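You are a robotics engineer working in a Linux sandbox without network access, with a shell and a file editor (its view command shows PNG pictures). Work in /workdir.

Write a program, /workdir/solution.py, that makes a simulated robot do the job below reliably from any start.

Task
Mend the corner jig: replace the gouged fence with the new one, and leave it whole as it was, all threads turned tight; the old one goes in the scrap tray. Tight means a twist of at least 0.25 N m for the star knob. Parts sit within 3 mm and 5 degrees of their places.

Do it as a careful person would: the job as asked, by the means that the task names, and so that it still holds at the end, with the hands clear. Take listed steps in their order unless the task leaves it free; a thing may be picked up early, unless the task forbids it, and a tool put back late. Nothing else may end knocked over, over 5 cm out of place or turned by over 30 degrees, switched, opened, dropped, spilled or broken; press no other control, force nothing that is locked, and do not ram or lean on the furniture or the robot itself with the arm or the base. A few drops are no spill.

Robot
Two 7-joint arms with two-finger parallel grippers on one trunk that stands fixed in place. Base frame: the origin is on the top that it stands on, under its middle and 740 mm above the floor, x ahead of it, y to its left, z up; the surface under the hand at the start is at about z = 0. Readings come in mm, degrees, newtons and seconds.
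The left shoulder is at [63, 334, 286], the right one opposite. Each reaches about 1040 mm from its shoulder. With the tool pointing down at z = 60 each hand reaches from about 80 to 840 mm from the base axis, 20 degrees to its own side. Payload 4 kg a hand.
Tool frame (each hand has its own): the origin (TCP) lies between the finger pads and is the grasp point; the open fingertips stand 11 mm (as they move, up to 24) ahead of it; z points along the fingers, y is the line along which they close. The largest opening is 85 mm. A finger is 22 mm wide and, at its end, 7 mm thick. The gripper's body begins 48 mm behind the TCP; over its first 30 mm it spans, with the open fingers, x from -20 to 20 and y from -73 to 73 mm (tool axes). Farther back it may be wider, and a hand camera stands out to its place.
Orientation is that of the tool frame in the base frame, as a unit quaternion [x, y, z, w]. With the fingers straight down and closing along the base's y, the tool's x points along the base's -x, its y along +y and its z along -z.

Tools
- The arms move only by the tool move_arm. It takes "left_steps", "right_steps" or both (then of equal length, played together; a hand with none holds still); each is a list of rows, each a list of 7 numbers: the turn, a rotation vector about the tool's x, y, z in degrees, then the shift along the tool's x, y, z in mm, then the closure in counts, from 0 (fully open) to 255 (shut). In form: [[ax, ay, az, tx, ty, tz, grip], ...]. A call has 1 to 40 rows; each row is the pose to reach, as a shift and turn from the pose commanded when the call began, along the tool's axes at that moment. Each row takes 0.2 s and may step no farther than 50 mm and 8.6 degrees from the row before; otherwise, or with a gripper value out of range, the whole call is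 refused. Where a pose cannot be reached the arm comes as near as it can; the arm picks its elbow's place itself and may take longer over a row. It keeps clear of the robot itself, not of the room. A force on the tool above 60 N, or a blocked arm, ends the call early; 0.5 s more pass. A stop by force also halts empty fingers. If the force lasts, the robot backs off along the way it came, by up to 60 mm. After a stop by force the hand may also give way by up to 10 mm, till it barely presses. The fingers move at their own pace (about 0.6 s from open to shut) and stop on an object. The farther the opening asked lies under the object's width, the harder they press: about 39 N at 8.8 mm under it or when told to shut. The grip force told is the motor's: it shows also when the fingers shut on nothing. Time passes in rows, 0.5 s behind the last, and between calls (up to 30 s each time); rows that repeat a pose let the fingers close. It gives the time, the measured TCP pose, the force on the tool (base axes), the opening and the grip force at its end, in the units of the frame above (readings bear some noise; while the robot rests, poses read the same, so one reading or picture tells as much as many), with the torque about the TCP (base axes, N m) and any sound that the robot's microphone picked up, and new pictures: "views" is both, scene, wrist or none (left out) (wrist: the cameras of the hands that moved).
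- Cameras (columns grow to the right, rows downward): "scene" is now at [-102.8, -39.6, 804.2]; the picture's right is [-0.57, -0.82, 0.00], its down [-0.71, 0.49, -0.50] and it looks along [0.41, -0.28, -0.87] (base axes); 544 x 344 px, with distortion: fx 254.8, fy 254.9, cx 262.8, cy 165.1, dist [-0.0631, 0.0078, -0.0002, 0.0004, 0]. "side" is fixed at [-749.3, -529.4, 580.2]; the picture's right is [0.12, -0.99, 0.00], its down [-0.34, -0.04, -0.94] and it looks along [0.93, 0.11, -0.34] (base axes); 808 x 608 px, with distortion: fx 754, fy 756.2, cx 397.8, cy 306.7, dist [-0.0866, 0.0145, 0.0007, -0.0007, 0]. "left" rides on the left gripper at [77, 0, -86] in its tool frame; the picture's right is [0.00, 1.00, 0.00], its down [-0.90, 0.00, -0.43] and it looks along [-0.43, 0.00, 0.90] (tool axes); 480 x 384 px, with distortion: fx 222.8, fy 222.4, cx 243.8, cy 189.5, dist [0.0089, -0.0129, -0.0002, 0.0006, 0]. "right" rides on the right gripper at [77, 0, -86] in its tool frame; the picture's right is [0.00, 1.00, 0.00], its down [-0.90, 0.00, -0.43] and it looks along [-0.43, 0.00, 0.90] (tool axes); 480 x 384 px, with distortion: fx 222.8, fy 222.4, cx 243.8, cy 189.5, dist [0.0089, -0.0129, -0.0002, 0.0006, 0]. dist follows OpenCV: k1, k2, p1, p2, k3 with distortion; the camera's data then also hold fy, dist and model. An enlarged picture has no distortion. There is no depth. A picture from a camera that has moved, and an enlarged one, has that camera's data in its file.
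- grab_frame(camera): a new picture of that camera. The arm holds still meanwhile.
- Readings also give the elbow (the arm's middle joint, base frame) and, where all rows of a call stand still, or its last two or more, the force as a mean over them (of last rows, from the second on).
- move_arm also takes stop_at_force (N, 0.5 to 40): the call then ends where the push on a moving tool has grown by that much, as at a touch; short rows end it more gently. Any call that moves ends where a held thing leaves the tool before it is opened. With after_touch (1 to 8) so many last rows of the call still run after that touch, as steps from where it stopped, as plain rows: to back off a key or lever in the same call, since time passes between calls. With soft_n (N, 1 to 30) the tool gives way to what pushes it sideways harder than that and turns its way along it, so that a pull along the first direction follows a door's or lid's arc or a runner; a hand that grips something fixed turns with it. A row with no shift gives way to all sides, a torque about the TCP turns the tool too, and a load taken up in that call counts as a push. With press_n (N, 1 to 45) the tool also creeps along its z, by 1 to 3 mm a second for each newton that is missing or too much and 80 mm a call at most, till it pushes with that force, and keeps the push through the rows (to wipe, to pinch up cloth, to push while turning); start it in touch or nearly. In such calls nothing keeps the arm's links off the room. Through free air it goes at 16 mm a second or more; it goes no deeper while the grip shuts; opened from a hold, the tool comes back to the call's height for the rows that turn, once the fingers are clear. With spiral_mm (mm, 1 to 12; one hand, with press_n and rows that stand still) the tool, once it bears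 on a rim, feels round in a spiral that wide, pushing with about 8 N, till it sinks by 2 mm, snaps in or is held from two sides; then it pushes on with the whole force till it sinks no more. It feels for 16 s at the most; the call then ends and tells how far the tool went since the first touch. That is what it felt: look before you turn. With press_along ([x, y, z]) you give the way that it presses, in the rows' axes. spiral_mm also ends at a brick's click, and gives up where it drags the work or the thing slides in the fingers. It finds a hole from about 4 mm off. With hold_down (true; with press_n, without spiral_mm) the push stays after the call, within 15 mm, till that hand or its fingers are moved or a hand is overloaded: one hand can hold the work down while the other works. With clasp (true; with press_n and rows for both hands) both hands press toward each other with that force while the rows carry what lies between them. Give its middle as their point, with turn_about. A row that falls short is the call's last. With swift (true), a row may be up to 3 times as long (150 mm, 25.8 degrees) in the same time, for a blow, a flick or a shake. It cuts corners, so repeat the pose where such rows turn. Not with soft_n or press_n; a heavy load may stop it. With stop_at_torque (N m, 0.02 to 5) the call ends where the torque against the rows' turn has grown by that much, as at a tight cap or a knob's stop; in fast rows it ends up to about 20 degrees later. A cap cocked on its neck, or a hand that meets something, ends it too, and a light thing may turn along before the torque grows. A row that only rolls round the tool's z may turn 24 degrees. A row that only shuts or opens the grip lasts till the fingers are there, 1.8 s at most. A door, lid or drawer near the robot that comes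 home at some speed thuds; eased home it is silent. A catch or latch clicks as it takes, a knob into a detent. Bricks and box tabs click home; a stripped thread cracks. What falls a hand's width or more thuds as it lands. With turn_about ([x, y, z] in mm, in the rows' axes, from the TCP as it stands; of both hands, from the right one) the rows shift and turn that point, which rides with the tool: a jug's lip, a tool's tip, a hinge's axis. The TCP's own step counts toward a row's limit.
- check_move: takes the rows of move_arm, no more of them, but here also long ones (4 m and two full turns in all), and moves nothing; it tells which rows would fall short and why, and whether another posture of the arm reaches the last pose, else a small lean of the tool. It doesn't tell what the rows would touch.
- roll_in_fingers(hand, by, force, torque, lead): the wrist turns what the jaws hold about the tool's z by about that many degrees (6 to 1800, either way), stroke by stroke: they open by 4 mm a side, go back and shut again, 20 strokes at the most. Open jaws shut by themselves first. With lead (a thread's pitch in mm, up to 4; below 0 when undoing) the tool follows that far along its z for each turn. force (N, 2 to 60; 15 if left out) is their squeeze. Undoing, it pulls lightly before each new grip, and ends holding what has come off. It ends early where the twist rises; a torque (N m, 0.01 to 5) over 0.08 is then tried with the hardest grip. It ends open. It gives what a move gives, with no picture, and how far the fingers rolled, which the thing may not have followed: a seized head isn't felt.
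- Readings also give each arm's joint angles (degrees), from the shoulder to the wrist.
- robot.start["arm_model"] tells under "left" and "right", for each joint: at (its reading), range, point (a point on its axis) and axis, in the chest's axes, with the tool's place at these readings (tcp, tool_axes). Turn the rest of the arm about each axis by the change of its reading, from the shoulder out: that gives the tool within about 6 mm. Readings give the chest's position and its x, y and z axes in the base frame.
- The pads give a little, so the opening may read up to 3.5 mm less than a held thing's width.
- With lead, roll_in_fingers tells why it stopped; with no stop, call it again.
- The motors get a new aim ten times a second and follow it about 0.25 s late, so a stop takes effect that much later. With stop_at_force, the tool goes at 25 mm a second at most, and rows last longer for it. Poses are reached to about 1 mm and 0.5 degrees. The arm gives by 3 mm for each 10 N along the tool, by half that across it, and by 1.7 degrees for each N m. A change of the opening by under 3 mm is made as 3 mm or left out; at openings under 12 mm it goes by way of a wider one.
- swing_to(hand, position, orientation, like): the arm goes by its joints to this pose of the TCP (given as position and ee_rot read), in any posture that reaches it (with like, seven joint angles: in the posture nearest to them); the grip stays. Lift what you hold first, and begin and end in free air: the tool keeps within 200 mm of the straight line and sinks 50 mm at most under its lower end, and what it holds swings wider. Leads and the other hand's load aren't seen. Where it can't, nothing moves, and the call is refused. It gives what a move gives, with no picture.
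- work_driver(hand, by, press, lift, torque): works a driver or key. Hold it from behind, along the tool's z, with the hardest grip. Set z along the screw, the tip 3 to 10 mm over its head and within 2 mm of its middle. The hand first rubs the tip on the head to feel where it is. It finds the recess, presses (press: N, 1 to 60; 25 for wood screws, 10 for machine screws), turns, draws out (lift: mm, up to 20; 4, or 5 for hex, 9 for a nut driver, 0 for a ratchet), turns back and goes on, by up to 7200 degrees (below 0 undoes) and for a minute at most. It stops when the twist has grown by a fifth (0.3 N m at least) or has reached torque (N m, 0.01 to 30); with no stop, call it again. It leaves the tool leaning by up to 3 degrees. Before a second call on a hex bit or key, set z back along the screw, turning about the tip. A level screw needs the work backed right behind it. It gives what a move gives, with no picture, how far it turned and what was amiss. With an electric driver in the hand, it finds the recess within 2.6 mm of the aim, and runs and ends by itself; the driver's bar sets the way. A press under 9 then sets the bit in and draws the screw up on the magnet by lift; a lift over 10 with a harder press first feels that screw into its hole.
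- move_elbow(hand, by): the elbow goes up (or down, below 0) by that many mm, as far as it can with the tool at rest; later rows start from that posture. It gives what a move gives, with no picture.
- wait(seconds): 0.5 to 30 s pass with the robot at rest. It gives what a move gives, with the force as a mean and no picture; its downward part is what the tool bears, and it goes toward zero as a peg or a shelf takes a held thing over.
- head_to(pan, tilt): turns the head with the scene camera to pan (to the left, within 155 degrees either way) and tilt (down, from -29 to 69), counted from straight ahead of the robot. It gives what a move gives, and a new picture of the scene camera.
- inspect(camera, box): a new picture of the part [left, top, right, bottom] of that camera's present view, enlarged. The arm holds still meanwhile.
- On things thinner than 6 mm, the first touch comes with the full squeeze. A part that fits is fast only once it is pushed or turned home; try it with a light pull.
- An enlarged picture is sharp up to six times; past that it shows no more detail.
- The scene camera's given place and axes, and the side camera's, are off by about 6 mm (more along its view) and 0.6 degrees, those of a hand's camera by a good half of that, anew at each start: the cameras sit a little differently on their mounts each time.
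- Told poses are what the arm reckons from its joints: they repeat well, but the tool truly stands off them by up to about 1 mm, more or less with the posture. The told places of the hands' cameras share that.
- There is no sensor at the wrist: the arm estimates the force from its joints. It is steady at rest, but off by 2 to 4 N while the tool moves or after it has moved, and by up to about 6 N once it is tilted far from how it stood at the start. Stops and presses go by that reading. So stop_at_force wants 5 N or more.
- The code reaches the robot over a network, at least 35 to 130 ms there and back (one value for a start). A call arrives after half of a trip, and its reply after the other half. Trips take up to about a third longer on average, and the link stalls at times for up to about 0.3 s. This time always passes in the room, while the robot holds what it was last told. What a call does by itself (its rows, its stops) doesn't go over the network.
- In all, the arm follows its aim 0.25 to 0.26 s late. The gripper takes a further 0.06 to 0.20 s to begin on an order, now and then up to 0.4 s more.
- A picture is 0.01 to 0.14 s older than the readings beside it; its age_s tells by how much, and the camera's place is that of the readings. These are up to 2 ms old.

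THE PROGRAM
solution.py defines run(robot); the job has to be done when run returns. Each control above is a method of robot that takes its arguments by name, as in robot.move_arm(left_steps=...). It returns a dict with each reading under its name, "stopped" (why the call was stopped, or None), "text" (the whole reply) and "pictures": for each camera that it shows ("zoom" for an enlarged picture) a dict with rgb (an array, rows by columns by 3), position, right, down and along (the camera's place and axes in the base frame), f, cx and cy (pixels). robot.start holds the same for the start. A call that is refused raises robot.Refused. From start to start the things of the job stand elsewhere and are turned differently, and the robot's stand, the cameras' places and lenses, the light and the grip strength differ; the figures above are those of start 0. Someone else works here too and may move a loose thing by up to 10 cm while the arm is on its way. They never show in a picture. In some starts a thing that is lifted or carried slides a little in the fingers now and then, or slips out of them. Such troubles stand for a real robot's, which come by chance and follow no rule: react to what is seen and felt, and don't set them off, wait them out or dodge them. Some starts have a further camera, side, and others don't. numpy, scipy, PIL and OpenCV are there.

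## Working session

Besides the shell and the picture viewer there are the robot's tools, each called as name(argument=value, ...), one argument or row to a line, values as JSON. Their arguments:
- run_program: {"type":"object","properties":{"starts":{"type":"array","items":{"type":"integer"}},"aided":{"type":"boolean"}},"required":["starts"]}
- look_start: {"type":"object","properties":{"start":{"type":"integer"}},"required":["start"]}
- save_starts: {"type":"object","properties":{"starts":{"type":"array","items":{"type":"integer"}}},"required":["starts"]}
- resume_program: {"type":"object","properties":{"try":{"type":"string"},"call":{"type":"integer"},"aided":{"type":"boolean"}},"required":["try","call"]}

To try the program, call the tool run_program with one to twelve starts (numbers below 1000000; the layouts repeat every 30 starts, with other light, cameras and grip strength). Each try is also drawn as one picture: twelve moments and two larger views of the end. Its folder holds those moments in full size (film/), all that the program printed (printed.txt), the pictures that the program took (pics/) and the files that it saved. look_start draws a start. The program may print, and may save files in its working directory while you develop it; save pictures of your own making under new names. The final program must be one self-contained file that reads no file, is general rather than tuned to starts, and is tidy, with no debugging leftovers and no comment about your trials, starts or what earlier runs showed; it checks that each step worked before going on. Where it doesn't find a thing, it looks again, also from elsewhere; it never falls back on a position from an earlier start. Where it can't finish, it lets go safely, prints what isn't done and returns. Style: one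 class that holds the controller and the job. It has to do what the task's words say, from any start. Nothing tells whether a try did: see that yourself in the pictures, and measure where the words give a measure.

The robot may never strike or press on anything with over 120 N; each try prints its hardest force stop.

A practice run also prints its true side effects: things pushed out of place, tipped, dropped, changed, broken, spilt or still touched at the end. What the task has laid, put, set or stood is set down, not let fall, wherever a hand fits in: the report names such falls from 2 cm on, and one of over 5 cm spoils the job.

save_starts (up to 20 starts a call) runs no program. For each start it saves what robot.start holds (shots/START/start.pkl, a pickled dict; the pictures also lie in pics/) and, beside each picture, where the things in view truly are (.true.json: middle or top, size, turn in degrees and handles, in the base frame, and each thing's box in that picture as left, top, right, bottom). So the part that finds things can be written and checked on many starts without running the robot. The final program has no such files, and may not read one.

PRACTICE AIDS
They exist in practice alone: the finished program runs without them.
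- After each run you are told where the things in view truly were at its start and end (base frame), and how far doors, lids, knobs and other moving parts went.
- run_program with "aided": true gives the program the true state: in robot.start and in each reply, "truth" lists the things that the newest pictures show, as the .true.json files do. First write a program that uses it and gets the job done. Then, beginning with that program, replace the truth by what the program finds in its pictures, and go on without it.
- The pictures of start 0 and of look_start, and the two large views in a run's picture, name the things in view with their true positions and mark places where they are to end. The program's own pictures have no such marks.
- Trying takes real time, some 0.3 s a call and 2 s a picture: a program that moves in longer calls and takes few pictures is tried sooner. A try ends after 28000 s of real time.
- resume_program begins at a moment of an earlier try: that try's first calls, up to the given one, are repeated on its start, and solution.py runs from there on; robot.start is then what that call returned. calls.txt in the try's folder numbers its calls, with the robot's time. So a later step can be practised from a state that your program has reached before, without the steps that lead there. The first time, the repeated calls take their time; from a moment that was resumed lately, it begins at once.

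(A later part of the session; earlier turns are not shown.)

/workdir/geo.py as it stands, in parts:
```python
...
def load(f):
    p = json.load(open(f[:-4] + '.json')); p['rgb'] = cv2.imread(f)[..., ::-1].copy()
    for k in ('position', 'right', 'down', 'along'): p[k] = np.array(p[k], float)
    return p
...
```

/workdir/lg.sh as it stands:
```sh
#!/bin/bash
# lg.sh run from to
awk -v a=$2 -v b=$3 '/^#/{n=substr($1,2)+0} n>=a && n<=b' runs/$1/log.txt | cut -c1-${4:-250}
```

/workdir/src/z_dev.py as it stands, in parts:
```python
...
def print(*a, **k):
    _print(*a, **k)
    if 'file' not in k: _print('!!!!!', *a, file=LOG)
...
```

```bash
cd /workdir && ./lg.sh 013_start6 86 170 230 | grep -v '^#[0-9]* grab'
```

```text
#86 t509 move 3x [ -0.   -0.   -0.   -0.    0.1 -40.6  93. ]  -> [ 578.7 -523.4   72.3] h135.0 l0.2 F [-0.6, 0.3, 0.0] w 54.4 J [-16   8  81 -19] 
===== fit the new fence
#87 t510 move 1x [0. 0. 0. 0. 0. 0. 0.]  -> [ 578.8 -523.3   72.1] h135.0 l0.2 F [-0.6, 0.3, 0.0] w 85.3 J [-16   8  81 -19] 
#88 t515 move 20x [  -5.4   -9.2  -60.6 -484.6  -53.9  -17.3    0. ]  -> [ 274.6 -141.9   91.2] h-164.5 l10.5 F [-0.5, -0.9, 1.5] w 85.3 J [ 28 -12 124 -25] 
#89 t516 move 4x [ -1.9  -1.4  -9.7 -58.1 -16.6  12.3   0. ]  -> [ 213.7 -141.5   90.3] h-154.8 l12.0 F [-0.6, -1.3, 2.7] w 85.3 J [ 33 -15 130 -25] 
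   confirm new fence centre [ 165.34 -112.62    9.  ] [-154.49    0.  ] share 1.00 
#91 t518 move 2x [-0.  -0.  -0.3  7.6  0.6 29.6 76. ]  -> [ 214.8 -141.2   58.7] h-154.4 l12.2 F [-1.6, -3.0, 2.4] w 60.5 J [ 35 -14 132 -26] 
#92 t518 move 1x [ 0.  0.  0.  0.  0.  0. 76.]  -> [ 214.8 -141.3   59. ] h-154.4 l12.1 F [-1.6, -3.1, 2.2] w 60.5 J [ 35 -14 132 -26] 
#93 t520 move 2x [-0.   0.1  0.   6.3  0.3 28.5 76. ] {'stop_at_force': 10} -> [ 214.4 -141.7   29.7] h-154.4 l12.2 F [-1.1, -0.1, 2.8] w 60.5 J [ 36 -12 133 -26] 
#94 t521 move 4x [ 0.1  0.2  0.   0.7  0.1 -0.2 76. ]  -> [ 215.6 -141.5   29.8] h-154.4 l11.7 F [-0.6, -0.9, 1.7] w 60.5 J [ 36 -12 133 -26] 
#95 t523 move 1x [  0.   0.   0.   0.   0.   0. 255.]  -> [ 215.6 -141.6   29.8] h-154.4 l11.7 F [-1.0, -1.3, 1.6] w 40.1 J [ 36 -12 133 -26] 
      TRUTH new fence [(165.0, -113.0, 9.0, -154.0, 0)]
#96 t525 move 3x [  0.   -0.    0.   -8.9  -0.2 -43.1 255. ] {'stop_at_force': 14} -> [ 216.  -141.1   74.1] h-154.5 l11.6 F [-1.3, -0.4, -0.4] w 40.1 J [ 34 -15 131 -25] 
      TRUTH new fence [(166.0, -112.0, 53.0, -154.0, 0)]
#97 t530 move 13x [ -17.    -0.4  -82.9  108.8 -126.8  -21.7  255. ]  -> [261.   21.9  73.1] h-69.6 l11.8 F [-0.2, -1.8, -0.8] w 40.1 J [ 48 -28 104  17] 
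      TRUTH new fence [(228.0, -25.0, 53.0, -70.0, 0)]
      TRUTH new fence [(228.0, -26.0, 53.0, -70.0, 0)]
   grip new fence centre [227.33 -25.68  52.73] [-69.9    0.54] share 0.95 [  -5.02   -0.34    2.98 -179.78   11.54]
#99 t531 move 1x [ -0.3   0.3   0.2  -1.1  -0.2   0.2 255. ]  -> [261.7  19.9  74.1] h-69.8 l11.4 F [-0.9, -0.6, -0.8] w 40.1 J [ 47 -28 104  17] 
      TRUTH new fence [(228.0, -27.0, 53.0, -70.0, 0)]
#100 t534 move 3x [ -0.1  -0.1   0.   10.8  -0.2  48.7 255. ] {'stop_at_force': 7} -> [261.3  19.9  30.1] h-69.8 l11.4 F [-1.6, -1.4, 2.0] w 40.1 J [ 49 -25 106  14] stopped in row 3 (right hand): the force on the tool changed by 
      TRUTH new fence [(228.0, -27.0, 9.0, -70.0, 0)]
#101 t534 move 1x [ 0.  0.  0.  0.  0.  0. 93.]  -> [260.7  20.4  30.3] h-69.8 l11.4 F [-2.2, -1.2, 3.0] w 54.4 J [ 50 -25 106  14] 
#102 t536 move 3x [ -0.   -0.   -0.   -8.2  -0.  -40.9  93. ]  -> [260.8  21.   72.4] h-69.8 l11.4 F [-0.4, 0.3, 0.4] w 54.4 J [ 48 -28 104  17] 
#103 t537 move 1x [0. 0. 0. 0. 0. 0. 0.]  -> [260.9  21.   72.2] h-69.8 l11.4 F [-0.4, 0.4, 0.5] w 85.3 J [ 48 -28 104  17] 
#104 t541 move 20x [ 16.9   4.1 137.7  -7.1   0.  -11.    0. ]  -> [262.4  15.8  83.6] h151.3 l2.2 F [-0.4, 1.0, 1.5] w 85.3 J [ 61   4 113 -80] 
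#105 t543 move 6x [ 0.6  2.1 41.3  0.7  0.2 -4.4  0. ]  -> [263.   15.9  88.3] h110.0 l0.1 F [-1.7, 0.5, 2.1] w 85.3 J [  72   18  113 -115] 
   confirm new fence centre [227.85 -26.48   9.  ] [-69.99   0.  ] share 1.00 
#107 t544 move 2x [ 0.1  0.1 -0.1  0.3 -0.  30.3 76. ]  -> [263.1  15.5  57.7] h110.0 l0.3 F [-0.9, -0.1, 2.1] w 60.5 J [  71   16  115 -113] 
#108 t545 move 1x [ 0.  0.  0.  0.  0.  0. 76.]  -> [263.1  15.5  57.8] h110.0 l0.3 F [-0.9, 0.0, 2.1] w 60.5 J [  71   16  115 -113] 
#109 t547 move 2x [ 0.2  0.1 -0.1 -0.1 -0.1 29.8 76. ] {'stop_at_force': 10} -> [263.   14.9  27.5] h110.0 l0.3 F [-0.1, 0.3, 1.2] w 60.5 J [  69   14  116 -111] 
#110 t548 move 4x [ 0.2  0.1 -0.1 -0.6 -0.3 -0.5 76. ]  -> [263.3  16.3  29.3] h110.5 l0.4 F [0.0, 0.4, 2.4] w 60.5 J [  70   14  115 -112] 
#111 t550 move 4x [-0.1 -0.1  0.3  0.3  0.2  0.6 76. ]  -> [262.9  16.   27.7] h110.2 l0.2 F [-0.1, 1.1, 1.1] w 60.5 J [  70   14  116 -112] 
#112 t551 move 1x [  0.   0.   0.   0.   0.   0. 255.]  -> [262.9  16.   27.7] h110.2 l0.2 F [-0.7, -0.3, 1.4] w 40.1 J [  70   14  116 -112] 
#113 t553 move 3x [ -0.   -0.    0.    0.1  -0.1 -44.  255. ] {'stop_at_force': 14} -> [263.2  15.5  72.6] h110.2 l0.4 F [-0.9, -0.4, -0.4] w 40.1 J [  72   18  114 -114] 
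      TRUTH new fence [(228.0, -27.0, 54.0, -70.0, 0)]
#114 t557 move 15x [ -0.1  -0.1 -25.2 360.4  17.4 -19.8 255. ]  -> [ 369.8 -328.4   93.1] h135.2 l0.2 F [0.0, 2.1, -1.3] w 40.1 J [  8  10 129 -37] 
      TRUTH new fence [(356.0, -382.0, 75.0, -45.0, 1)]
   grip new fence centre [ 355.48 -381.91   74.36] [-44.88   0.32] share 0.99 [ 0.11  0.42 -0.    0.11  0.17]
   miss [-1.65  0.09  9.03 -1.6   0.37  9.57] plate [ 360.66 -389.23    0.    -44.78    0.  ] creep [-0.49  0.05 -0.02]
#116 t558 move 1x [  0.1   0.   -0.1   0.9  -0.5   9.1 255. ]  -> [ 371.3 -329.3   83.8] h135.2 l0.3 F [-0.5, 1.3, 1.2] w 40.1 J [  8  10 129 -37] 
      TRUTH new fence [(358.0, -383.0, 66.0, -45.0, 1)]
#117 t560 move 4x [  0.2  -0.   -0.1  -0.8  -0.1  -0.2 255. ]  -> [ 371.1 -328.9   84.1] h135.4 l0.3 F [-0.4, 0.0, 0.7] w 40.1 J [  7   9 130 -36] 
      TRUTH new fence [(358.0, -382.0, 65.0, -45.0, 0)]
#118 t561 move 4x [ -0.2   0.    0.   -0.2   0.    0.1 255. ]  -> [ 370.6 -328.    83.7] h135.4 l0.0 F [-0.8, 0.4, 0.9] w 40.1 J [  7   9 130 -36] 
      TRUTH new fence [(357.0, -381.0, 65.0, -45.0, 0)]
#119 t562 move 4x [ -0.   -0.    0.    0.2   0.1  -0.1 255. ]  -> [ 371.  -328.1   84.1] h135.5 l0.3 F [-0.6, 0.2, 1.6] w 40.1 J [  7   9 130 -36] 
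      TRUTH new fence [(358.0, -382.0, 65.0, -44.0, 0)]
#120 t564 move 4x [ -0.1  -0.1   0.    0.1   0.1   0.  255. ]  -> [ 370.8 -328.1   84.3] h135.3 l0.3 F [-0.3, 0.7, 0.9] w 40.1 J [  8  10 130 -37] 
      TRUTH new fence [(358.0, -382.0, 66.0, -45.0, 0)]
#121 t565 move 4x [  0.   -0.   -0.    0.1   0.1   0.1 255. ]  -> [ 371.  -328.1   84.2] h135.3 l0.3 F [-1.0, 0.2, 1.2] w 40.1 J [  8  10 130 -37] 
      TRUTH new fence [(358.0, -382.0, 65.0, -45.0, 0)]
#122 t567 move 4x [ -0.   -0.   -0.    0.    0.1   0.  255. ]  -> [ 370.7 -329.    84. ] h135.3 l0.2 F [-0.4, 0.7, 0.9] w 40.1 J [  7   9 130 -36] 
      TRUTH new fence [(357.0, -382.0, 65.0, -45.0, 0)]
   grip new fence centre [ 357.36 -382.74   65.12] [-44.8    0.12] share 0.97 [ 0.87  0.06 -0.12  0.14  0.11]
   miss [ 0.21 -1.01  0.28  0.22 -0.96 -0.07] plate [ 360.73 -388.82    0.    -44.79    0.  ] creep [-0.32  0.46 -0.25]
#124 t568 move 1x [ -0.2  -0.2  -0.   -1.4  -0.7   0.4 255. ]  -> [ 370.5 -327.6   83.5] h135.3 l0.3 F [-1.1, 0.2, 1.4] w 40.1 J [  7   9 130 -36] 
      TRUTH new fence [(357.0, -381.0, 65.0, -45.0, 1)]
   grip new fence centre [ 356.53 -380.91   64.13] [-44.81   0.38] share 0.99 [0.27 0.23 0.05 0.14 0.19]
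   miss [-0.79  0.95 -0.98 -0.76  1.07 -0.51] plate [ 360.87 -388.92    0.    -44.76    0.  ] creep [-0.25  0.19  0.32]
#126 t569 move 1x [ -0.3   0.2  -0.    0.8   0.1  -0.9 255. ]  -> [ 371.2 -327.7   84.5] h135.3 l0.5 F [-2.0, 1.2, 1.0] w 40.1 J [  8  10 129 -37] 
      TRUTH new fence [(358.0, -381.0, 66.0, -45.0, 1)]
#127 t571 move 4x [  0.1   0.1  -0.    0.2   0.6   0.1 255. ]  -> [ 370.8 -328.2   84. ] h135.3 l0.3 F [-1.4, 0.7, 0.4] w 40.1 J [  8   9 129 -37] 
      TRUTH new fence [(357.0, -382.0, 65.0, -45.0, 1)]
   grip new fence centre [ 357.35 -382.02   64.88] [-44.73   0.23] share 0.96 [ 0.9   0.22 -0.03  0.06  0.26]
   miss [ 0.01  0.04 -0.27 -0.   -0.04  0.16] plate [ 360.89 -389.04    0.    -44.76    0.  ] creep [-0.12  0.1   0.03]
#129 t577 move 25x [  0.   0.   0.   0.   0.   0. 255.] {'press_n': 8} -> [ 370.7 -328.2   56.6] h135.3 l0.3 F [0.2, 0.7, 1.2] w 40.1 J [  6   8 131 -35] 
      TRUTH new fence [(357.0, -382.0, 38.0, -45.0, 1)]
#130 t578 move 2x [  0.   -0.    0.   -0.1   0.1 -37.4 255. ]  -> [ 370.4 -328.2   93.5] h135.4 l0.6 F [-2.0, 0.8, -0.4] w 40.1 J [  9  10 129 -38] 
      TRUTH new fence [(357.0, -382.0, 75.0, -45.0, 1)]
!!!!! the new fence did not go over the studs; trying again
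#131 t579 move 1x [  0.2  -0.    0.1   0.   -0.3  -0.4 255. ]  -> [ 370.5 -328.1   94.3] h135.4 l0.6 F [-2.3, 0.8, -0.6] w 40.1 J [  9  10 129 -38] 
      TRUTH new fence [(357.0, -382.0, 76.0, -45.0, 1)]
   grip new fence centre [ 356.54 -381.88   75.48] [-44.73   0.11] share 0.96 [ 0.41  0.5  -0.07  0.17  0.53]
   miss [-0.61  0.13 10.45 -0.62  0.09 10.45] plate [ 360.71 -389.06    0.    -44.74    0.  ] creep [-0.25 -0.16  0.26]
#133 t580 move 1x [  0.   -0.1   0.    0.5  -0.1  10.1 255. ]  -> [ 371.1 -328.2   84.4] h135.4 l0.3 F [-1.1, -0.6, 1.2] w 40.1 J [  7  10 129 -36] 
      TRUTH new fence [(358.0, -382.0, 66.0, -45.0, 0)]
#134 t582 move 4x [ -0.6   0.2   0.   -0.    0.3   0.2 255. ]  -> [ 371.2 -328.3   83.6] h135.3 l0.8 F [-1.2, -0.7, 1.0] w 40.1 J [  9  10 129 -38] 
      TRUTH new fence [(358.0, -382.0, 66.0, -45.0, 1)]
   grip new fence centre [ 357.7  -382.67   65.21] [-44.83   0.3 ] share 0.95 [ 1.21  0.5  -0.32  0.16  0.56]
   miss [ 0.59 -0.72  0.07  0.63 -0.52  0.18] plate [ 360.66 -389.15    0.    -44.76    0.  ] creep [-0.38  0.03  0.19]
#136 t583 move 1x [  0.2  -0.1  -0.   -1.1   0.4  -0.3 255. ]  -> [ 370.2 -327.7   84.3] h135.3 l0.8 F [-1.5, -0.3, 1.0] w 40.1 J [  9  10 129 -38] 
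      TRUTH new fence [(357.0, -381.0, 66.0, -45.0, 1)]
   grip new fence centre [ 356.41 -381.31   65.63] [-44.8    0.14] share 0.99 [ 0.46  0.22 -0.2   0.13  0.69]
   miss [-1.09  0.59  0.6  -1.08  0.68  0.57] plate [ 361.07 -389.02    0.    -44.76    0.  ] creep [0.02 0.1  0.17]
#138 t584 move 1x [ -0.   -0.2  -0.    1.2  -0.3   0.3 255. ]  -> [ 371.1 -329.    83.9] h135.3 l1.0 F [-1.7, -0.2, 1.1] w 40.1 J [  8  10 129 -37] 
      TRUTH new fence [(358.0, -383.0, 66.0, -45.0, 1)]
#139 t586 move 4x [  0.1   0.4  -0.   -0.4  -0.6  -0.1 255. ]  -> [ 371.1 -328.5   84. ] h135.4 l0.6 F [-0.9, 0.2, 0.9] w 40.1 J [  8  10 129 -37] 
      TRUTH new fence [(358.0, -382.0, 66.0, -45.0, 1)]
   grip new fence centre [ 358.19 -382.75   65.07] [-44.69   0.17] share 0.97 [ 1.44  0.2  -0.13  0.13  0.71]
   miss [ 1.   -0.68  0.3   0.97 -0.83 -0.15] plate [ 360.78 -389.05    0.    -44.74    0.  ] creep [-0.05  0.23 -0.07]
#141 t587 move 1x [ -0.3  -0.2   0.1  -1.3  -0.1   0.2 255. ]  -> [ 370.4 -327.7   83.5] h135.4 l0.6 F [-1.1, 0.2, 0.9] w 40.1 J [  9  10 129 -37] 
      TRUTH new fence [(357.0, -381.0, 65.0, -45.0, 1)]
#142 t589 move 4x [ -0.3  -0.2   0.1  -0.3   0.   -0.3 255. ]  -> [ 369.8 -327.1   83.8] h135.4 l1.1 F [-1.5, 0.1, 2.7] w 40.1 J [  9  10 129 -38] 
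      TRUTH new fence [(356.0, -381.0, 66.0, -45.0, 1)]
#143 t590 move 4x [  0.1   0.1   0.    0.3   0.    0.  255. ]  -> [ 370.3 -326.9   83.4] h135.4 l1.0 F [-1.4, 0.8, 1.2] w 40.1 J [  9  10 129 -38] 
      TRUTH new fence [(357.0, -381.0, 66.0, -45.0, 1)]
#144 t592 move 4x [  0.    0.1   0.    0.1   0.2  -0.1 255. ]  -> [ 369.9 -327.6   83.9] h135.3 l1.3 F [-1.0, 0.8, 0.0] w 40.1 J [  9  11 129 -38] 
      TRUTH new fence [(356.0, -381.0, 66.0, -45.0, 2)]
#145 t593 move 4x [  0.1   0.   -0.    0.   -0.1   0.  255. ]  -> [ 370.6 -327.3   83.6] h135.3 l1.2 F [-0.8, 1.6, -0.3] w 40.1 J [  9  11 129 -38] 
      TRUTH new fence [(357.0, -381.0, 66.0, -45.0, 1)]
   grip new fence centre [ 356.37 -381.12   64.89] [-44.79   0.31] share 1.00 [ 0.38  0.64 -0.15  0.13  0.92]
   miss [-0.99  0.91 -0.52 -0.97  0.96  0.29] plate [ 360.88 -389.12    0.    -44.77    0.  ] creep [-0.34 -0.01  0.23]
#147 t594 move 1x [  0.1   0.2  -0.    1.    0.4  -0.5 255. ]  -> [ 371.  -328.5   84.2] h135.3 l1.0 F [-1.4, 2.1, 0.5] w 40.1 J [  9  11 129 -38] 
      TRUTH new fence [(357.0, -383.0, 67.0, -45.0, 1)]
#148 t600 move 25x [  0.   0.   0.   0.   0.   0. 255.] {'press_n': 8} -> [ 370.6 -327.9   61.4] h135.3 l1.0 F [-1.3, 0.8, 1.2] w 40.1 J [  8   9 130 -37] 
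      TRUTH new fence [(357.0, -382.0, 44.0, -45.0, 1)]
#149 t601 move 2x [  0.   -0.    0.    0.2   0.6 -32.7 255. ]  -> [ 370.7 -327.8   94.4] h135.3 l1.0 F [-1.2, 1.2, -0.7] w 40.1 J [ 10  11 129 -39] 
      TRUTH new fence [(357.0, -382.0, 77.0, -45.0, 1)]
!!!!! the new fence did not go over the studs; trying again
#150 t602 move 1x [ -0.1  -0.4  -0.    0.6   0.1   0.5 255. ]  -> [ 371.4 -328.9   94. ] h135.3 l1.1 F [-1.1, 1.1, 0.1] w 40.1 J [  9  11 128 -38] 
      TRUTH new fence [(358.0, -383.0, 76.0, -45.0, 1)]
   grip new fence centre [ 357.11 -382.25   75.22] [-44.73   0.29] share 0.97 [-0.01  0.44 -0.3   0.06  1.1 ]
   miss [-0.04 -0.34  9.91 -0.04 -0.37 10.65] plate [ 360.68 -388.92    0.    -44.74    0.  ] creep [-0.39  0.32  0.18]
#152 t603 move 1x [ -0.    0.1  -0.   -0.9  -0.4  10.1 255. ]  -> [ 369.7 -327.8   83.3] h135.3 l1.1 F [-2.9, 0.8, 1.5] w 40.1 J [  9  11 129 -38] 
      TRUTH new fence [(356.0, -382.0, 65.0, -45.0, 1)]
#153 t604 move 4x [ -0.    0.1  -0.    1.1  -0.6  -0.6 255. ]  -> [ 371.8 -329.    84.1] h135.2 l1.0 F [-1.5, 3.1, 0.6] w 40.1 J [  9  11 129 -37] 
      TRUTH new fence [(358.0, -383.0, 66.0, -45.0, 1)]
#154 t606 move 4x [ -0.1   0.2  -0.1  -0.6  -0.    0.1 255. ]  -> [ 371.3 -327.5   83.7] h135.3 l1.2 F [-1.1, 1.5, 0.5] w 40.1 J [ 10  11 129 -38] 
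      TRUTH new fence [(358.0, -382.0, 66.0, -45.0, 1)]
#155 t607 move 4x [  0.   -0.   -0.    0.1   0.2  -0.1 255. ]  -> [ 371.  -327.5   84.1] h135.3 l1.2 F [-1.8, 1.7, 0.5] w 40.1 J [ 10  11 129 -38] 
      TRUTH new fence [(358.0, -381.0, 67.0, -45.0, 1)]
#156 t608 move 4x [  0.   -0.   -0.    0.1   0.1   0.1 255. ]  -> [ 371.5 -328.3   84.1] h135.4 l1.1 F [-1.2, 1.8, -0.1] w 40.1 J [  9  11 129 -38] 
      TRUTH new fence [(358.0, -382.0, 66.0, -44.0, 1)]
#157 t610 move 4x [ -0.   -0.    0.   -0.1   0.1   0.  255. ]  -> [ 371.4 -328.2   84.1] h135.4 l0.8 F [-1.2, 0.6, 0.3] w 40.1 J [  9  11 129 -37] 
      TRUTH new fence [(358.0, -382.0, 66.0, -45.0, 1)]
#158 t611 move 4x [ -0.1  -0.    0.   -0.1   0.    0.  255. ]  -> [ 371.1 -328.1   84.2] h135.3 l1.2 F [-1.3, 0.1, -0.3] w 40.1 J [ 10  11 129 -38] 
      TRUTH new fence [(357.0, -382.0, 67.0, -45.0, 1)]
      TRUTH new fence [(358.0, -382.0, 67.0, -45.0, 1)]
   grip new fence centre [ 357.42 -382.46   65.6 ] [-44.74   0.23] share 0.98 [ 0.99  0.7  -0.18  0.08  1.02]
   miss [ 0.21 -0.41  0.65  0.2  -0.47  0.4 ] plate [ 360.79 -389.11    0.    -44.76    0.  ] creep [-0.41 -0.01  0.17]
#160 t617 move 25x [  0.   0.   0.   0.   0.   0. 255.] {'press_n': 8} -> [ 371.2 -327.7   54.2] h135.3 l1.2 F [0.5, 0.9, 0.7] w 40.1 J [  8   9 130 -37] 
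      TRUTH new fence [(358.0, -382.0, 37.0, -45.0, 1)]
#161 t618 move 2x [  0.   -0.    0.    0.2   0.8 -39.8 255. ]  -> [ 371.2 -328.4   94.4] h135.3 l1.3 F [-0.7, 0.9, 0.3] w 40.1 J [ 10  12 128 -38] 
      TRUTH new fence [(358.0, -382.0, 77.0, -45.0, 1)]
!!!!! the new fence did not go over the studs; trying again
#162 t619 move 1x [ -0.   -0.3  -0.   -0.9   0.    0.6 255. ]  -> [ 370.6 -327.6   93.4] h135.3 l1.3 F [-1.1, 0.5, 0.3] w 40.1 J [ 10  12 128 -38] 
      TRUTH new fence [(357.0, -381.0, 76.0, -45.0, 2)]
   grip new fence centre [ 356.22 -381.56   74.62] [-44.74   0.33] share 0.98 [ 0.37  0.95 -0.35  0.07  1.24]
   miss [-0.91  0.79  9.3  -0.93  0.68 10.1 ] plate [ 360.65 -389.32    0.    -44.78    0.  ] creep [-0.51 -0.21  0.47]
#164 t620 move 1x [ -0.1   0.4   0.    0.9   0.2   9.3 255. ]  -> [ 370.4 -328.6   83.8] h135.3 l1.2 F [-1.6, 2.0, 0.2] w 40.1 J [ 10  11 129 -38] 
      TRUTH new fence [(357.0, -383.0, 66.0, -45.0, 1)]
#165 t622 move 4x [ -0.3  -0.2   0.    0.3  -0.5  -0.3 255. ]  -> [ 371.6 -328.2   84.6] h135.4 l1.6 F [-1.4, 1.8, 0.8] w 40.1 J [ 10  11 128 -38] 
      TRUTH new fence [(358.0, -382.0, 67.0, -44.0, 2)]
#166 t623 move 4x [  0.1  -0.    0.1  -0.2   0.3   0.3 255. ]  -> [ 371.  -328.5   84.1] h135.2 l1.5 F [-1.4, 1.6, -0.5] w 40.1 J [ 10  11 129 -38] 
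      TRUTH new fence [(357.0, -382.0, 66.0, -45.0, 2)]
   grip new fence centre [ 356.75 -382.25   65.2 ] [-44.84   0.14] share 0.98 [ 0.31  0.62 -0.01  0.07  1.37]
   miss [-0.32 -0.42  0.03 -0.29 -0.23  0.35] plate [ 360.63 -388.98    0.    -44.77    0.  ] creep [-0.32  0.13  0.06]
#168 t629 move 25x [  0.   0.   0.   0.   0.   0. 255.] {'press_n': 8} -> [ 371.2 -328.    58.3] h135.2 l1.5 F [-1.4, 1.7, 0.9] w 40.1 J [  9  10 130 -37] 
      TRUTH new fence [(358.0, -382.0, 41.0, -45.0, 2)]
#169 t630 move 2x [  0.    0.   -0.   -0.    0.9 -35.7 255. ]  -> [ 370.9 -328.    94.6] h135.2 l1.6 F [-1.5, -0.2, -0.5] w 40.1 J [ 11  12 128 -39] 
      TRUTH new fence [(357.0, -382.0, 77.0, -45.0, 2)]
!!!!! the new fence did not go over the studs; trying again
#170 t631 move 1x [  0.   -0.1  -0.1   0.    0.    0.9 255. ]  -> [ 370.7 -328.    92.6] h135.2 l1.5 F [-1.7, -0.6, 0.2] w 40.1 J [ 11  12 128 -38] 
      TRUTH new fence [(357.0, -382.0, 75.0, -45.0, 2)]
```

```bash
cd /workdir && ./lg.sh 013_start8 88 133 260 | grep -v '^#[0-9]* grab'; echo; ./lg.sh 013_start0 160 168
```

```text
#88 t522 move 2x [  0.   -0.    0.   -0.4   0.1 -36.4  94. ]  -> [ 656.7 -597.    72.1] h134.4 l0.8 F [-0.5, -0.3, -0.9] w 54.0 J [-16  22  52 -12] 
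===== fit the new fence
#89 t524 move 1x [0. 0. 0. 0. 0. 0. 0.]  -> [ 656.9 -596.8   72. ] h134.4 l0.8 F [-0.6, -0.3, -1.0] w 85.3 J [-16  22  52 -12] 
#90 t528 move 18x [   0.6    0.6   73.  -441.8   41.5   -9.5    0. ]  -> [ 317.8 -310.6   88.8] h61.4 l0.1 F [1.0, 0.6, -1.2] w 85.3 J [ 38  44 139 -86] 
   confirm new fence centre [ 260.73 -310.71    9.  ] [-118.54    0.  ] share 0.99 
#92 t529 move 2x [-0.1  0.1 -0.  -0.1  2.6 30.8 76. ]  -> [ 315.4 -309.9   57.8] h61.5 l0.3 F [-0.6, 1.6, -0.9] w 60.1 J [ 32  36 141 -75] 
      TRUTH new fence [(236.0, -262.0, 9.0, -128.0, 0)]
#93 t530 move 1x [ 0.  0.  0.  0.  0.  0. 76.]  -> [ 315.1 -309.7   58.3] h61.5 l0.2 F [-0.5, 1.3, -0.9] w 60.1 J [ 32  36 141 -75] 
#94 t532 move 2x [ 0.2  0.1  0.  -0.6 -0.3 30.3 76. ] {'stop_at_force': 10} -> [ 315.9 -309.8   36.3] h61.4 l0.4 F [-0.1, -0.6, 4.1] w 60.3 J [ 25  28 142 -68] stopped in row 2 (right hand): the force on the tool changed by as muc stopped in row 2 (right hand)
      TRUTH new fence [(237.0, -264.0, 9.0, -128.0, 0)]
!!!!! the new fence could not be reached, the fingers met something; trying again
#95 t533 move 6x [   0.     0.    -0.     0.     0.8 -113.7   76. ]  -> [ 315.4 -308.1  149.9] h61.5 l0.0 F [0.1, -0.2, -1.7] w 60.3 J [  56   60  134 -104] 
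#96 t534 move 1x [0. 0. 0. 0. 0. 0. 0.]  -> [ 315.4 -308.1  149.7] h61.5 l0.2 F [0.0, -0.2, -1.2] w 85.3 J [  56   60  134 -104] 
#97 t536 move 3x [ -0.   -0.2  -0.    1.   25.9 -60.3   0. ]  -> [ 292.2 -297.   210.1] h61.5 l0.0 F [1.1, 0.5, -2.0] w 85.3 J [  71   59  130 -136] 
#99 t539 move 13x [ -0.   -0.  -90.    6.5   7.2   0.1   0. ]  -> [ 283.1 -299.9  210.1] h151.8 l0.3 F [-0.2, 1.0, -1.3] w 85.3 J [ 95  68 132 -69] 
#101 t544 move 20x [  -0.4    0.  -138.5   10.3   -0.3    0.     0. ]  -> [ 292.3 -303.7  210.3] h-69.9 l0.2 F [0.2, -1.0, -1.8] w 85.3 J [126  56 130  23] 
#102 t546 move 6x [ -0.2   0.1 -41.7  -3.    1.8   0.3   0. ]  -> [ 294.7 -306.1  209.9] h-28.1 l0.3 F [-0.7, -0.5, 0.2] w 85.3 J [132  50 130  57] 
   spot new fence centre [ 237.35 -263.29    9.  ] [-125.    0.] share 0.93 
   spot new fence centre [ 237.35 -269.29   26.  ] [-125.    0.] share 0.82 
   spot new fence centre [ 234.74 -275.86   44.  ] [-130.    0.] share 0.64 
   spot new fence centre [ 234.35 -281.29   61.  ] [-125.    0.] share 0.47 
   confirm new fence centre [ 237.23 -262.55    9.07] [-127.42    0.33] share 1.00 
#104 t549 move 1x [0. 0. 0. 0. 0. 0. 0.]  -> [ 294.6 -306.2  209.8] h-28.2 l0.3 F [-0.7, -0.6, 0.1] w 85.3 J [132  50 130  57] 
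#105 t553 move 15x [ 10.7  -9.   98.7  19.5  35.3 120.2   0. ]  -> [ 295.2 -265.7   89.4] h-127.5 l12.1 F [0.6, -0.2, -1.4] w 85.3 J [150 100 133 -36] 
   confirm new fence centre [ 237.02 -263.08    9.  ] [-127.55    0.  ] share 1.00 
#107 t554 move 2x [ 0.2  0.1  0.   5.4 -0.3 29.2 76. ]  -> [ 293.9 -266.2   59.8] h-127.7 l12.3 F [-0.6, 0.1, -2.0] w 60.1 J [152 105 135 -40] 
#108 t555 move 1x [ 0.  0.  0.  0.  0.  0. 76.]  -> [ 294.1 -266.2   60.1] h-127.7 l12.2 F [-0.7, -0.2, -2.1] w 60.3 J [152 105 135 -40] 
#109 t557 move 2x [ 0.1  0.2 -0.2  6.6  0.3 29.6 76. ] {'stop_at_force': 10} -> [ 294.1 -266.2   29.2] h-127.7 l11.9 F [-0.6, -0.9, -0.1] w 60.1 J [154 110 136 -44] 
#110 t558 move 1x [  0.   0.   0.   0.   0.   0. 255.]  -> [ 294.  -266.2   29.3] h-127.6 l11.7 F [-1.2, -0.3, 0.1] w 40.0 J [155 110 136 -45] 
      TRUTH new fence [(237.0, -263.0, 9.0, -128.0, 0)]
#111 t560 move 3x [ -0.    0.   -0.   -8.9   0.1 -43.1 255. ] {'stop_at_force': 14} -> [ 294.5 -266.3   61.3] h-127.6 l11.5 F [0.4, -0.4, -3.1] w 8.0 J [152 104 135 -40] stopped in row 3 (right hand): the held thing left the tool; the comma stopped in row 3 (r
      TRUTH new fence [(236.0, -263.0, 9.0, -128.0, 0)]
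!!!!! the new fence slipped out of the fingers; trying again
#112 t562 move 5x [ -0.    0.    0.  -17.8   0.1 -86.9 255. ]  -> [ 293.8 -266.7  150.3] h-127.6 l11.5 F [-0.5, 0.7, -1.3] w 0.0 J [142  89 129 -28] 
#113 t563 move 1x [0. 0. 0. 0. 0. 0. 0.]  -> [ 293.8 -266.6  150. ] h-127.6 l11.7 F [-0.6, 0.2, -1.0] w 85.3 J [142  89 129 -29] 
#114 t564 move 3x [  0.   11.7  -0.  -29.8 -25.8 -55.1   0. ]  -> [ 262.6 -264.8  209.7] h-127.7 l0.5 F [1.1, 0.3, -3.0] w 85.3 J [121  61 134 -28] 
#116 t568 move 13x [  0.5   0.2 -90.    6.6   7.   -0.2   0. ]  -> [ 272.  -263.8  210. ] h-37.6 l0.7 F [-0.5, -0.5, -1.4] w 85.3 J [142  50 132  36] 
#118 t572 move 20x [ -0.9  -0.4 138.5  10.7   0.2   0.1   0. ]  -> [ 263.8 -257.5  209.6] h-176.1 l0.2 F [-0.4, -1.5, -1.4] w 85.3 J [111  66 133 -58] 
#119 t574 move 6x [ 0.2 -0.1 41.5 -2.6 -2.4 -0.4  0. ]  -> [ 261.1 -255.3  210.4] h142.4 l0.5 F [0.2, 0.5, -0.1] w 85.3 J [ 97  62 133 -85] 
   spot new fence centre [ 234.74 -263.86    9.  ] [-130.    0.] share 0.93 
   spot new fence centre [ 234.74 -263.86   26.  ] [-130.    0.] share 0.84 
   spot new fence centre [ 231.74 -263.86   44.  ] [-130.    0.] share 0.64 
   spot new fence centre [ 231.74 -266.86   61.  ] [-130.    0.] share 0.46 
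   confirm new fence centre [ 235.8  -262.04    8.98] [-127.67    0.59] share 1.00 
#121 t578 move 1x [0. 0. 0. 0. 0. 0. 0.]  -> [ 261.1 -255.2  210.5] h142.5 l0.3 F [0.4, 0.5, -0.2] w 85.3 J [ 97  62 133 -85] 
#122 t581 move 13x [ -9.1  -9.6 -89.5  31.1 -11.9 120.9   0. ]  -> [ 293.6 -264.8   89.7] h-127.8 l11.9 F [1.0, -1.2, -0.7] w 85.3 J [150 104 133 -32] 
   confirm new fence centre [ 235.56 -262.38    9.  ] [-127.64    0.  ] share 0.97 
#124 t582 move 2x [-0.2 -0.1 -0.1  5.2  0.2 29.5 76. ]  -> [ 292.9 -265.8   59.3] h-127.7 l12.1 F [-1.9, 0.0, -0.3] w 60.3 J [154 110 135 -37] 
#125 t583 move 1x [ 0.  0.  0.  0.  0.  0. 76.]  -> [ 292.9 -265.8   59.5] h-127.7 l12.0 F [-1.7, -0.1, -0.2] w 60.3 J [154 110 135 -37] 
#126 t585 move 2x [ 0.2  0.  -0.1  6.4 -0.1 29.1 76. ] {'stop_at_force': 10} -> [ 292.2 -265.8   29.6] h-127.7 l12.1 F [0.5, -0.4, 0.5] w 60.3 J [157 115 136 -42] 
#127 t586 move 4x [ 0.1  0.1 -0.1  0.6  0.6 -0.3 76. ]  -> [ 293.8 -265.4   30.4] h-127.5 l12.1 F [0.7, -0.9, -1.4] w 60.3 J [156 115 136 -41] 
#128 t588 move 4x [-0.2  0.1  0.1 -0.3 -0.2  0.4 76. ]  -> [ 293.7 -265.4   29.6] h-127.6 l12.0 F [-0.1, -1.2, -2.3] w 60.3 J [157 115 136 -42] 
#129 t589 move 4x [ 0.1  0.   0.  -0.2 -0.1 -0.  76. ]  -> [ 293.3 -265.6   29.9] h-127.5 l12.0 F [0.4, 0.9, -1.9] w 60.3 J [157 115 136 -42] 
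#130 t591 move 1x [  0.   0.   0.   0.   0.   0. 255.]  -> [ 293.4 -265.6   30. ] h-127.5 l12.0 F [-0.8, -0.6, -0.6] w 40.0 J [157 115 136 -42] 
      TRUTH new fence [(235.0, -263.0, 9.0, -128.0, 0)]
#131 t593 move 3x [ -0.    0.   -0.   -9.1   0.1 -43.  255. ] {'stop_at_force': 14} -> [ 293.  -265.7   74. ] h-127.6 l12.0 F [0.7, -1.8, -2.1] w 40.0 J [152 107 135 -35] 
      TRUTH new fence [(235.0, -263.0, 53.0, -128.0, 0)]
#132 t597 move 14x [ -20.3    0.2  -95.6   72.  -113.1  -15.5  255. ]  -> [ 271.4 -176.1   74.2] h-60.2 l11.6 F [0.4, -0.7, -2.0] w 40.0 J [175  92 138  -9]  right hand out of reach, approached as far as the arm can=row 10 (row 10: joint 1 at its end (1 is at 
      TRUTH new fence [(247.0, -229.0, 53.0, -60.0, 0)]
!!!!! the hand did not arrive (out of reach); trying again
#133 t599 move 5x [ -6.1  -0.3 -29.7  43.4  -1.3  -8.7 255. ]  -> [ 271.6 -175.5   75.4] h-59.4 l11.6 F [1.0, 0.2, -2.3] w 40.0 J [175  92 138  -9]  right hand out of reach, approached as far as the arm can=row 1 (row 1: joint 1 at its end (1 is at the shoulde
      TRUTH new fence [(248.0, -228.0, 54.0, -60.0, 0)]
!!!!! the hand did not arrive (out of reach); trying again

#160 t612 move 1x [  0.1  -0.   -0.   -0.3   0.1   0.2 255. ]  -> [ 373.1 -319.5   83.5] h135.6 l0.3 F [0.2, -0.9, -1.2] w 23.9 J [ 21  25 130 -25] 
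#161 grab_frame
#162 t615 move 9x [   0.2   -0.2   -0.1   93.5   88.8 -155.9  255. ]  -> [ 376.6 -448.8  239.2] h135.6 l0.4 F [-0.3, -2.1, -1.9] w 23.9 J [ 10  35 112 -16] 
      TRUTH clamp bar [(359.0, -497.0, 217.0, -44.0, 0)]
#163 grab_frame
#164 t618 move 12x [ -0.1  -0.4 -80.1   5.8   5.3  -0.8 255. ]  -> [ 377.6 -456.1  239.8] h-144.3 l0.5 F [0.4, -1.0, -1.2] w 23.9 J [  1  27 110  64] 
      TRUTH clamp bar [(422.0, -481.0, 217.0, 36.0, 1)]
#165 grab_frame
!!!!! the plate was not seen where it had been; trying again
#166 t622 move 12x [  -0.6    0.4   80.1   76.5 -112.3  147.5  255. ]  -> [ 372.8 -320.9   92.7] h135.6 l0.6 F [-1.6, -0.7, -2.2] w 23.9 J [ 28  33 129 -21] 
      TRUTH clamp bar [(355.0, -369.0, 71.0, -44.0, 0)]
#167 grab_frame
   grip clamp bar centre [ 354.66 -368.52   70.99] [-44.39   0.41] share 0.99 [-0.76  0.11  0.55 -0.02  0.19]
   miss [-0.35 -1.03 10.1  -0.29 -0.7   9.83] plate [ 360.56 -389.19    0.    -44.27    0.  ] creep [0.01 0.54 0.2 ]
#168 t623 move 1x [  0.2  -0.4  -0.1  -0.8  -1.1   9.4 255. ]  -> [ 372.6 -318.8   83.4] h135.7 l0.3 F [-0.7, -1.8, -1.7] w 23.9 J [ 26  31 130 -19] 
      TRUTH clamp bar [(355.0, -367.0, 62.0, -44.0, 0)]
```

```bash
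cd /workdir && cat mont.py | head -30; ls runs/013_start8 runs/013_start8/pics | head -80; cat geo.py | head -40
```

```text
import sys,cv2,numpy as np
def montage(files,cols,scale=1.0,out='v/m.png',labels=None):
    ims=[cv2.imread(f) if isinstance(f,str) else f for f in files]
    h=max(i.shape[0] for i in ims); w=max(i.shape[1] for i in ims)
    h=int(h*scale);w=int(w*scale)
    rows=(len(ims)+cols-1)//cols
    M=np.zeros((rows*h,cols*w,3),np.uint8)
    for k,i in enumerate(ims):
        i=cv2.resize(i,None,fx=scale,fy=scale,interpolation=cv2.INTER_AREA if scale<1 else cv2.INTER_CUBIC)[:h,:w].copy()
        lab=labels[k] if labels else (files[k] if isinstance(files[k],str) else str(k))
        cv2.putText(i,str(lab)[-40:],(3,14),0,0.45,(0,255,255),1)
        M[k//cols*h:k//cols*h+i.shape[0],k%cols*w:k%cols*w+i.shape[1]]=i
    cv2.imwrite(out,M)
if __name__=='__main__':
    montage(sys.argv[4:],int(sys.argv[2]),float(sys.argv[3]),sys.argv[1])
runs/013_start8:
bench.npy
calls.txt
film
film.png
fit_010_confirm.jpg
fit_010_spot.jpg
fit_024_confirm.jpg
fit_043_confirm.jpg
fit_061_confirm.jpg
fit_069_grip.jpg
fit_077_confirm.jpg
fit_084_grip.jpg
fit_091_confirm.jpg
fit_103_confirm.jpg
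fit_103_spot.jpg
fit_106_confirm.jpg
fit_120_confirm.jpg
fit_120_spot.jpg
fit_123_confirm.jpg
log.txt
pics
printed.txt
solution.py
state_000.pkl
state_001.pkl
state_010.pkl
state_021.pkl
state_039.pkl
state_058.pkl
state_073.pkl
state_088.pkl

runs/013_start8/pics:
000_left.json
000_left.png
000_right.json
000_right.png
000_scene.json
000_scene.png
000_side.json
000_side.png
005_right.json
005_right.png
007_right.json
007_right.png
010_right.json
010_right.png
012_right.json
012_right.png
016_right.json
016_right.png
018_right.json
018_right.png
021_right.json
021_right.png
023_right.json
023_right.png
026_right.json
026_right.png
029_right.json
029_right.png
053_right.json
053_right.png
075_right.json
075_right.png
084_right.json
084_right.png
092_right.json
092_right.png
100_right.json
100_right.png
107_right.json
107_right.png
115_right.json
115_right.png
117_right.json
117_right.png
120_right.json
120_right.png
import numpy as np, cv2, pickle, json
def project(pic, P):
    P = np.asarray(P, float); d = P - np.asarray(pic['position'])
    z = d @ np.asarray(pic['along']); zz = np.where(z > 1e-3, z, np.nan)
    x = d @ np.asarray(pic['right']) / zz; y = d @ np.asarray(pic['down']) / zz
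    k1, k2, p1, p2, k3 = pic.get('dist', [0] * 5)
    r2 = x * x + y * y; g = 1 + k1 * r2 + k2 * r2 * r2
    g = np.where(r2 > 2.6, np.nan, g)
    xd = x * g + 2 * p1 * x * y + p2 * (r2 + 2 * x * x); yd = y * g + p1 * (r2 + 2 * y * y) + 2 * p2 * x * y
    return np.stack([pic['f'] * xd + pic['cx'] - 0.5, pic.get('fy', pic['f']) * yd + pic['cy'] - 0.5], -1)
def ortho(pic, x0, x1, y0, y1, z, res):
    xs = np.arange(x0, x1, res); ys = np.arange(y1, y0, -res)
    X, Y = np.meshgrid(xs, ys)
    uv = np.nan_to_num(project(pic, np.stack([X, Y, np.full_like(X, z)], -1)), nan=-10).astype(np.float32)
    return cv2.remap(pic['rgb'], uv[..., 0], uv[..., 1], cv2.INTER_LINEAR)
def start(s): return pickle.load(open(f'/workdir/shots/{s}/start.pkl', 'rb'))
from scipy.spatial.transform import Rotation as Rot
import glob
def load(f):
    p = json.load(open(f[:-4] + '.json')); p['rgb'] = cv2.imread(f)[..., ::-1].copy()
    for k in ('position', 'right', 'down', 'along'): p[k] = np.array(p[k], float)
    return p
def fixed(pic, c):
    A = np.stack([pic['right'], pic['down'], pic['along']], 1)
    U, _, Vt = np.linalg.svd(A); A = U @ Vt
    q = dict(pic); q['position'] = pic['position'] + A @ c[:3]
    A = A @ Rot.from_rotvec(c[3:6], degrees=True).as_matrix()
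    q['right'], q['down'], q['along'] = A.T
    return q
def place(pose, P):
    P = np.asarray(P, float); a = np.radians(pose[2]); c, s = np.cos(a), np.sin(a)
    return np.stack([pose[0] + c * P[..., 0] - s * P[..., 1], pose[1] + s * P[..., 0] + c * P[..., 1], P[..., 2]], -1)
def flat(pic, pose, u0, u1, v0, v1, z, res):
    U, V = np.meshgrid(np.arange(u0, u1, res), np.arange(v1, v0, -res))
    uv = np.nan_to_num(project(pic, place(pose, np.stack([U, V, np.full_like(U, z)], -1))), nan=-10).astype(np.float32)
    return cv2.remap(pic['rgb'], uv[..., 0], uv[..., 1], cv2.INTER_LINEAR)
```

```bash
cd /workdir && cat off.py; python3 -c "
import json,glob
print(json.dumps(json.load(open(glob.glob('shots/9/pics/*scene*.true.json')[0])))[:1800])"; ./lg.sh 013_start9 8 10; ./lg.sh 013_start9 86 95
```

```text
"""offline harness"""
import glob, json, pickle, time, sys
src=''.join(open(f).read() for f in sorted(glob.glob('/workdir/src/[a-y]_*.py')))
exec(compile(src,'core','exec'))
from geo import load
from mont import montage
np.set_printoptions(suppress=True,linewidth=200,precision=2)
MOUNT=np.eye(4); MOUNT[:3,3]=(77,0,-86); a=np.arcsin(0.4305); MOUNT[:3,:3]=np.c_[(0,1,0),(-np.cos(a),0,-np.sin(a)),(-np.sin(a),0,np.cos(a))]
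class Fake:
    start=dict(right_position=[400,-400,300],right_ee_rot=[0,1,0,0],right_gripper_width=85.3)
    def grab_frame(s,camera): return dict(pictures=dict(right=s.pic))
def new(): return JigMender(Fake())
def getview(m,f,w=85.3):
    p=load(f); m.robot.pic=p
    E=np.eye(4); E[:3,3]=p['position']; E[:3,:3]=np.c_[p['right'],p['down'],p['along']]
    T=E@inv(MOUNT); m.state=dict(right_position=T[:3,3],right_ee_rot=Rotation.from_matrix(T[:3,:3]).as_quat(),right_gripper_width=w)
    return m.capture()
def six(T): return np.r_[T[:3,3],yaw_of(T),tilt_of(T)].round(2)
def draw(m,view,items,scale=2,marks=None):
    im=cv2.resize(np.uint8(view['rgb'][...,::-1]),None,fx=scale,fy=scale,interpolation=cv2.INTER_CUBIC)
    for part,T in items:
        P=apply(T,rim_points(part)[0] if isinstance(part,dict) else part)
        for u,v in m.project(view,P):
            if abs(u)<2000: cv2.circle(im,(int((u+.5)*scale),int((v+.5)*scale)),1 if not isinstance(part,dict) else 0,(0,255,0),-1)
    if marks is not None:
        for u,v in marks: cv2.circle(im,(int((u+.5)*scale),int((v+.5)*scale)),1,(255,0,0),-1)
    return im
{"time_s": 0.0, "things": [{"name": "new fence", "centre": [188.0, -246.0, 9.0], "size": [185.0, 135.0, 18.0], "yaw": 144.0, "tilt": 0, "foot_top_z": [0.0, 18.0], "box": [226, 202, 271, 278]}, {"name": "clamp bar", "centre": [356.0, -367.0, 40.0], "size": [162.0, 117.0, 10.0], "yaw": -45.0, "tilt": 0, "foot_top_z": [35.0, 45.0], "box": [235, 150, 270, 202]}, {"name": "star knob", "centre": [434.0, -379.0, 59.0], "size": [40.0, 35.0, 28.0], "yaw": -45.0, "tilt": 0, "foot_top_z": [45.0, 73.0], "box": [257, 141, 271, 154]}, {"name": "star knob", "centre": [278.0, -347.0, 59.0], "size": [40.0, 35.0, 28.0], "yaw": -45.0, "tilt": 0, "foot_top_z": [45.0, 73.0], "box": [261, 184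, 276, 197]}, {"name": "gouged fence", "centre": [358.0, -381.0, 26.0], "size": [185.0, 135.0, 18.0], "yaw": -45.0, "tilt": 0, "foot_top_z": [17.0, 35.0], "box": [235, 146, 278, 205]}, {"name": "scrap tray", "top": [573.0, -572.0, 4.0], "size": [236.0, 192.0], "yaw": -45.0}, {"name": "jig leaflet", "centre": [561.0, -158.0, 133.0], "size": [420.0, 193.0, 265.0], "yaw": -45.0, "tilt": 0, "foot_top_z": [0.0, 265.0], "box": [103, 35, 244, 208]}, {"name": "scrap tray", "centre": [573.0, -572.0, 18.0], "size": [245.0, 200.0, 35.0], "yaw": -45.0, "tilt": 0, "foot_top_z": [0.0, 35.0], "box": [265, 90, 350, 150]}, {"name": "jig plate", "centre": [361.0, -388.0, 26.0], "size": [240.0, 170.0, 52.0], "yaw": -45.0, "tilt": 0, "foot_top_z": [0.0, 52.0], "box": [228, 140, 304, 214]}]}
#8 grab_frame
#9 t15 move 7x [  -0.    -0.1  -30.  -144.6   88.1   -0.     0. ]  -> [226.8 -92.5 331.6] h145.2 l0.3 F [0.1, -0.7, -1.4] w 85.1 J [ 38 -16 104 -88] 
#10 grab_frame
   spot clamp bar centre [ 354.7  -366.43   40.  ] [-45.   0.] share 0.70 
   confirm clamp bar centre [ 355.53 -365.26   40.  ] [-44.83   0.  ] share 0.59 
   spot tray centre [ 576.  -571.    17.5] [-45.   0.] share 0.84 
   confirm tray centre [ 577.56 -571.96   17.5 ] [-44.68   0.  ] share 0.96 
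   spot new fence centre [ 187.71 -244.35    9.  ] [145.   0.] share 0.92 
   confirm new fence centre [ 186.23 -245.02    9.  ] [144.3   0. ] share 0.77 
===== measure the jig
#86 t517 move 1x [ -0.2  -0.2  -0.    0.1  -0.3   0.  255. ]  -> [ 585.6 -524.4   71.8] h135.3 l0.2 F [0.0, 0.4, -2.3] w 40.0 J [-16   9  80 -18] 
      TRUTH gouged fence [(571.0, -578.0, 52.0, -45.0, 0)]
#87 t520 move 3x [ -0.2  -0.2  -0.    0.6  -0.5  46.  255. ] {'stop_at_force': 7} -> [ 586.5 -524.6   32.1] h135.3 l0.6 F [-1.6, 0.4, -1.4] w 40.0 J [-15   9  80 -18] stopped in row 3 (right hand): the force on the tool changed by as muc stopped in r
      TRUTH gouged fence [(572.0, -578.0, 13.0, -45.0, 0)]
#88 t520 move 1x [ 0.  0.  0.  0.  0.  0. 94.]  -> [ 586.5 -524.7   32.2] h135.3 l0.6 F [-1.5, 0.2, -1.2] w 54.4 J [-16   9  80 -18] 
#89 t522 move 2x [  0.    0.   -0.   -0.2   0.3 -39.8  94. ]  -> [ 586.4 -524.6   71.7] h135.3 l0.6 F [-0.7, 0.7, -2.3] w 54.1 J [-15   9  79 -18] 
===== fit the new fence
#90 t523 move 1x [0. 0. 0. 0. 0. 0. 0.]  -> [ 586.4 -524.6   71.9] h135.3 l0.6 F [-0.6, 0.9, -2.1] w 85.1 J [-15   9  79 -18] 
!!!!! Stopped: the fingers cannot get at the new fence. Not done: fit the new fence, put back the clamp bar, tighten the near knob, tighten the far knob.
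#91 t524 move 4x [  0.    0.   -0.   -0.3   0.5 -60.    0. ]  -> [ 586.6 -524.   132.3] h135.3 l0.5 F [-0.3, -0.1, -1.0] w 85.1 J [-15  10  76 -19] 
mount [-0.73 -1.45  3.66] [0.15 0.31 0.09]
```

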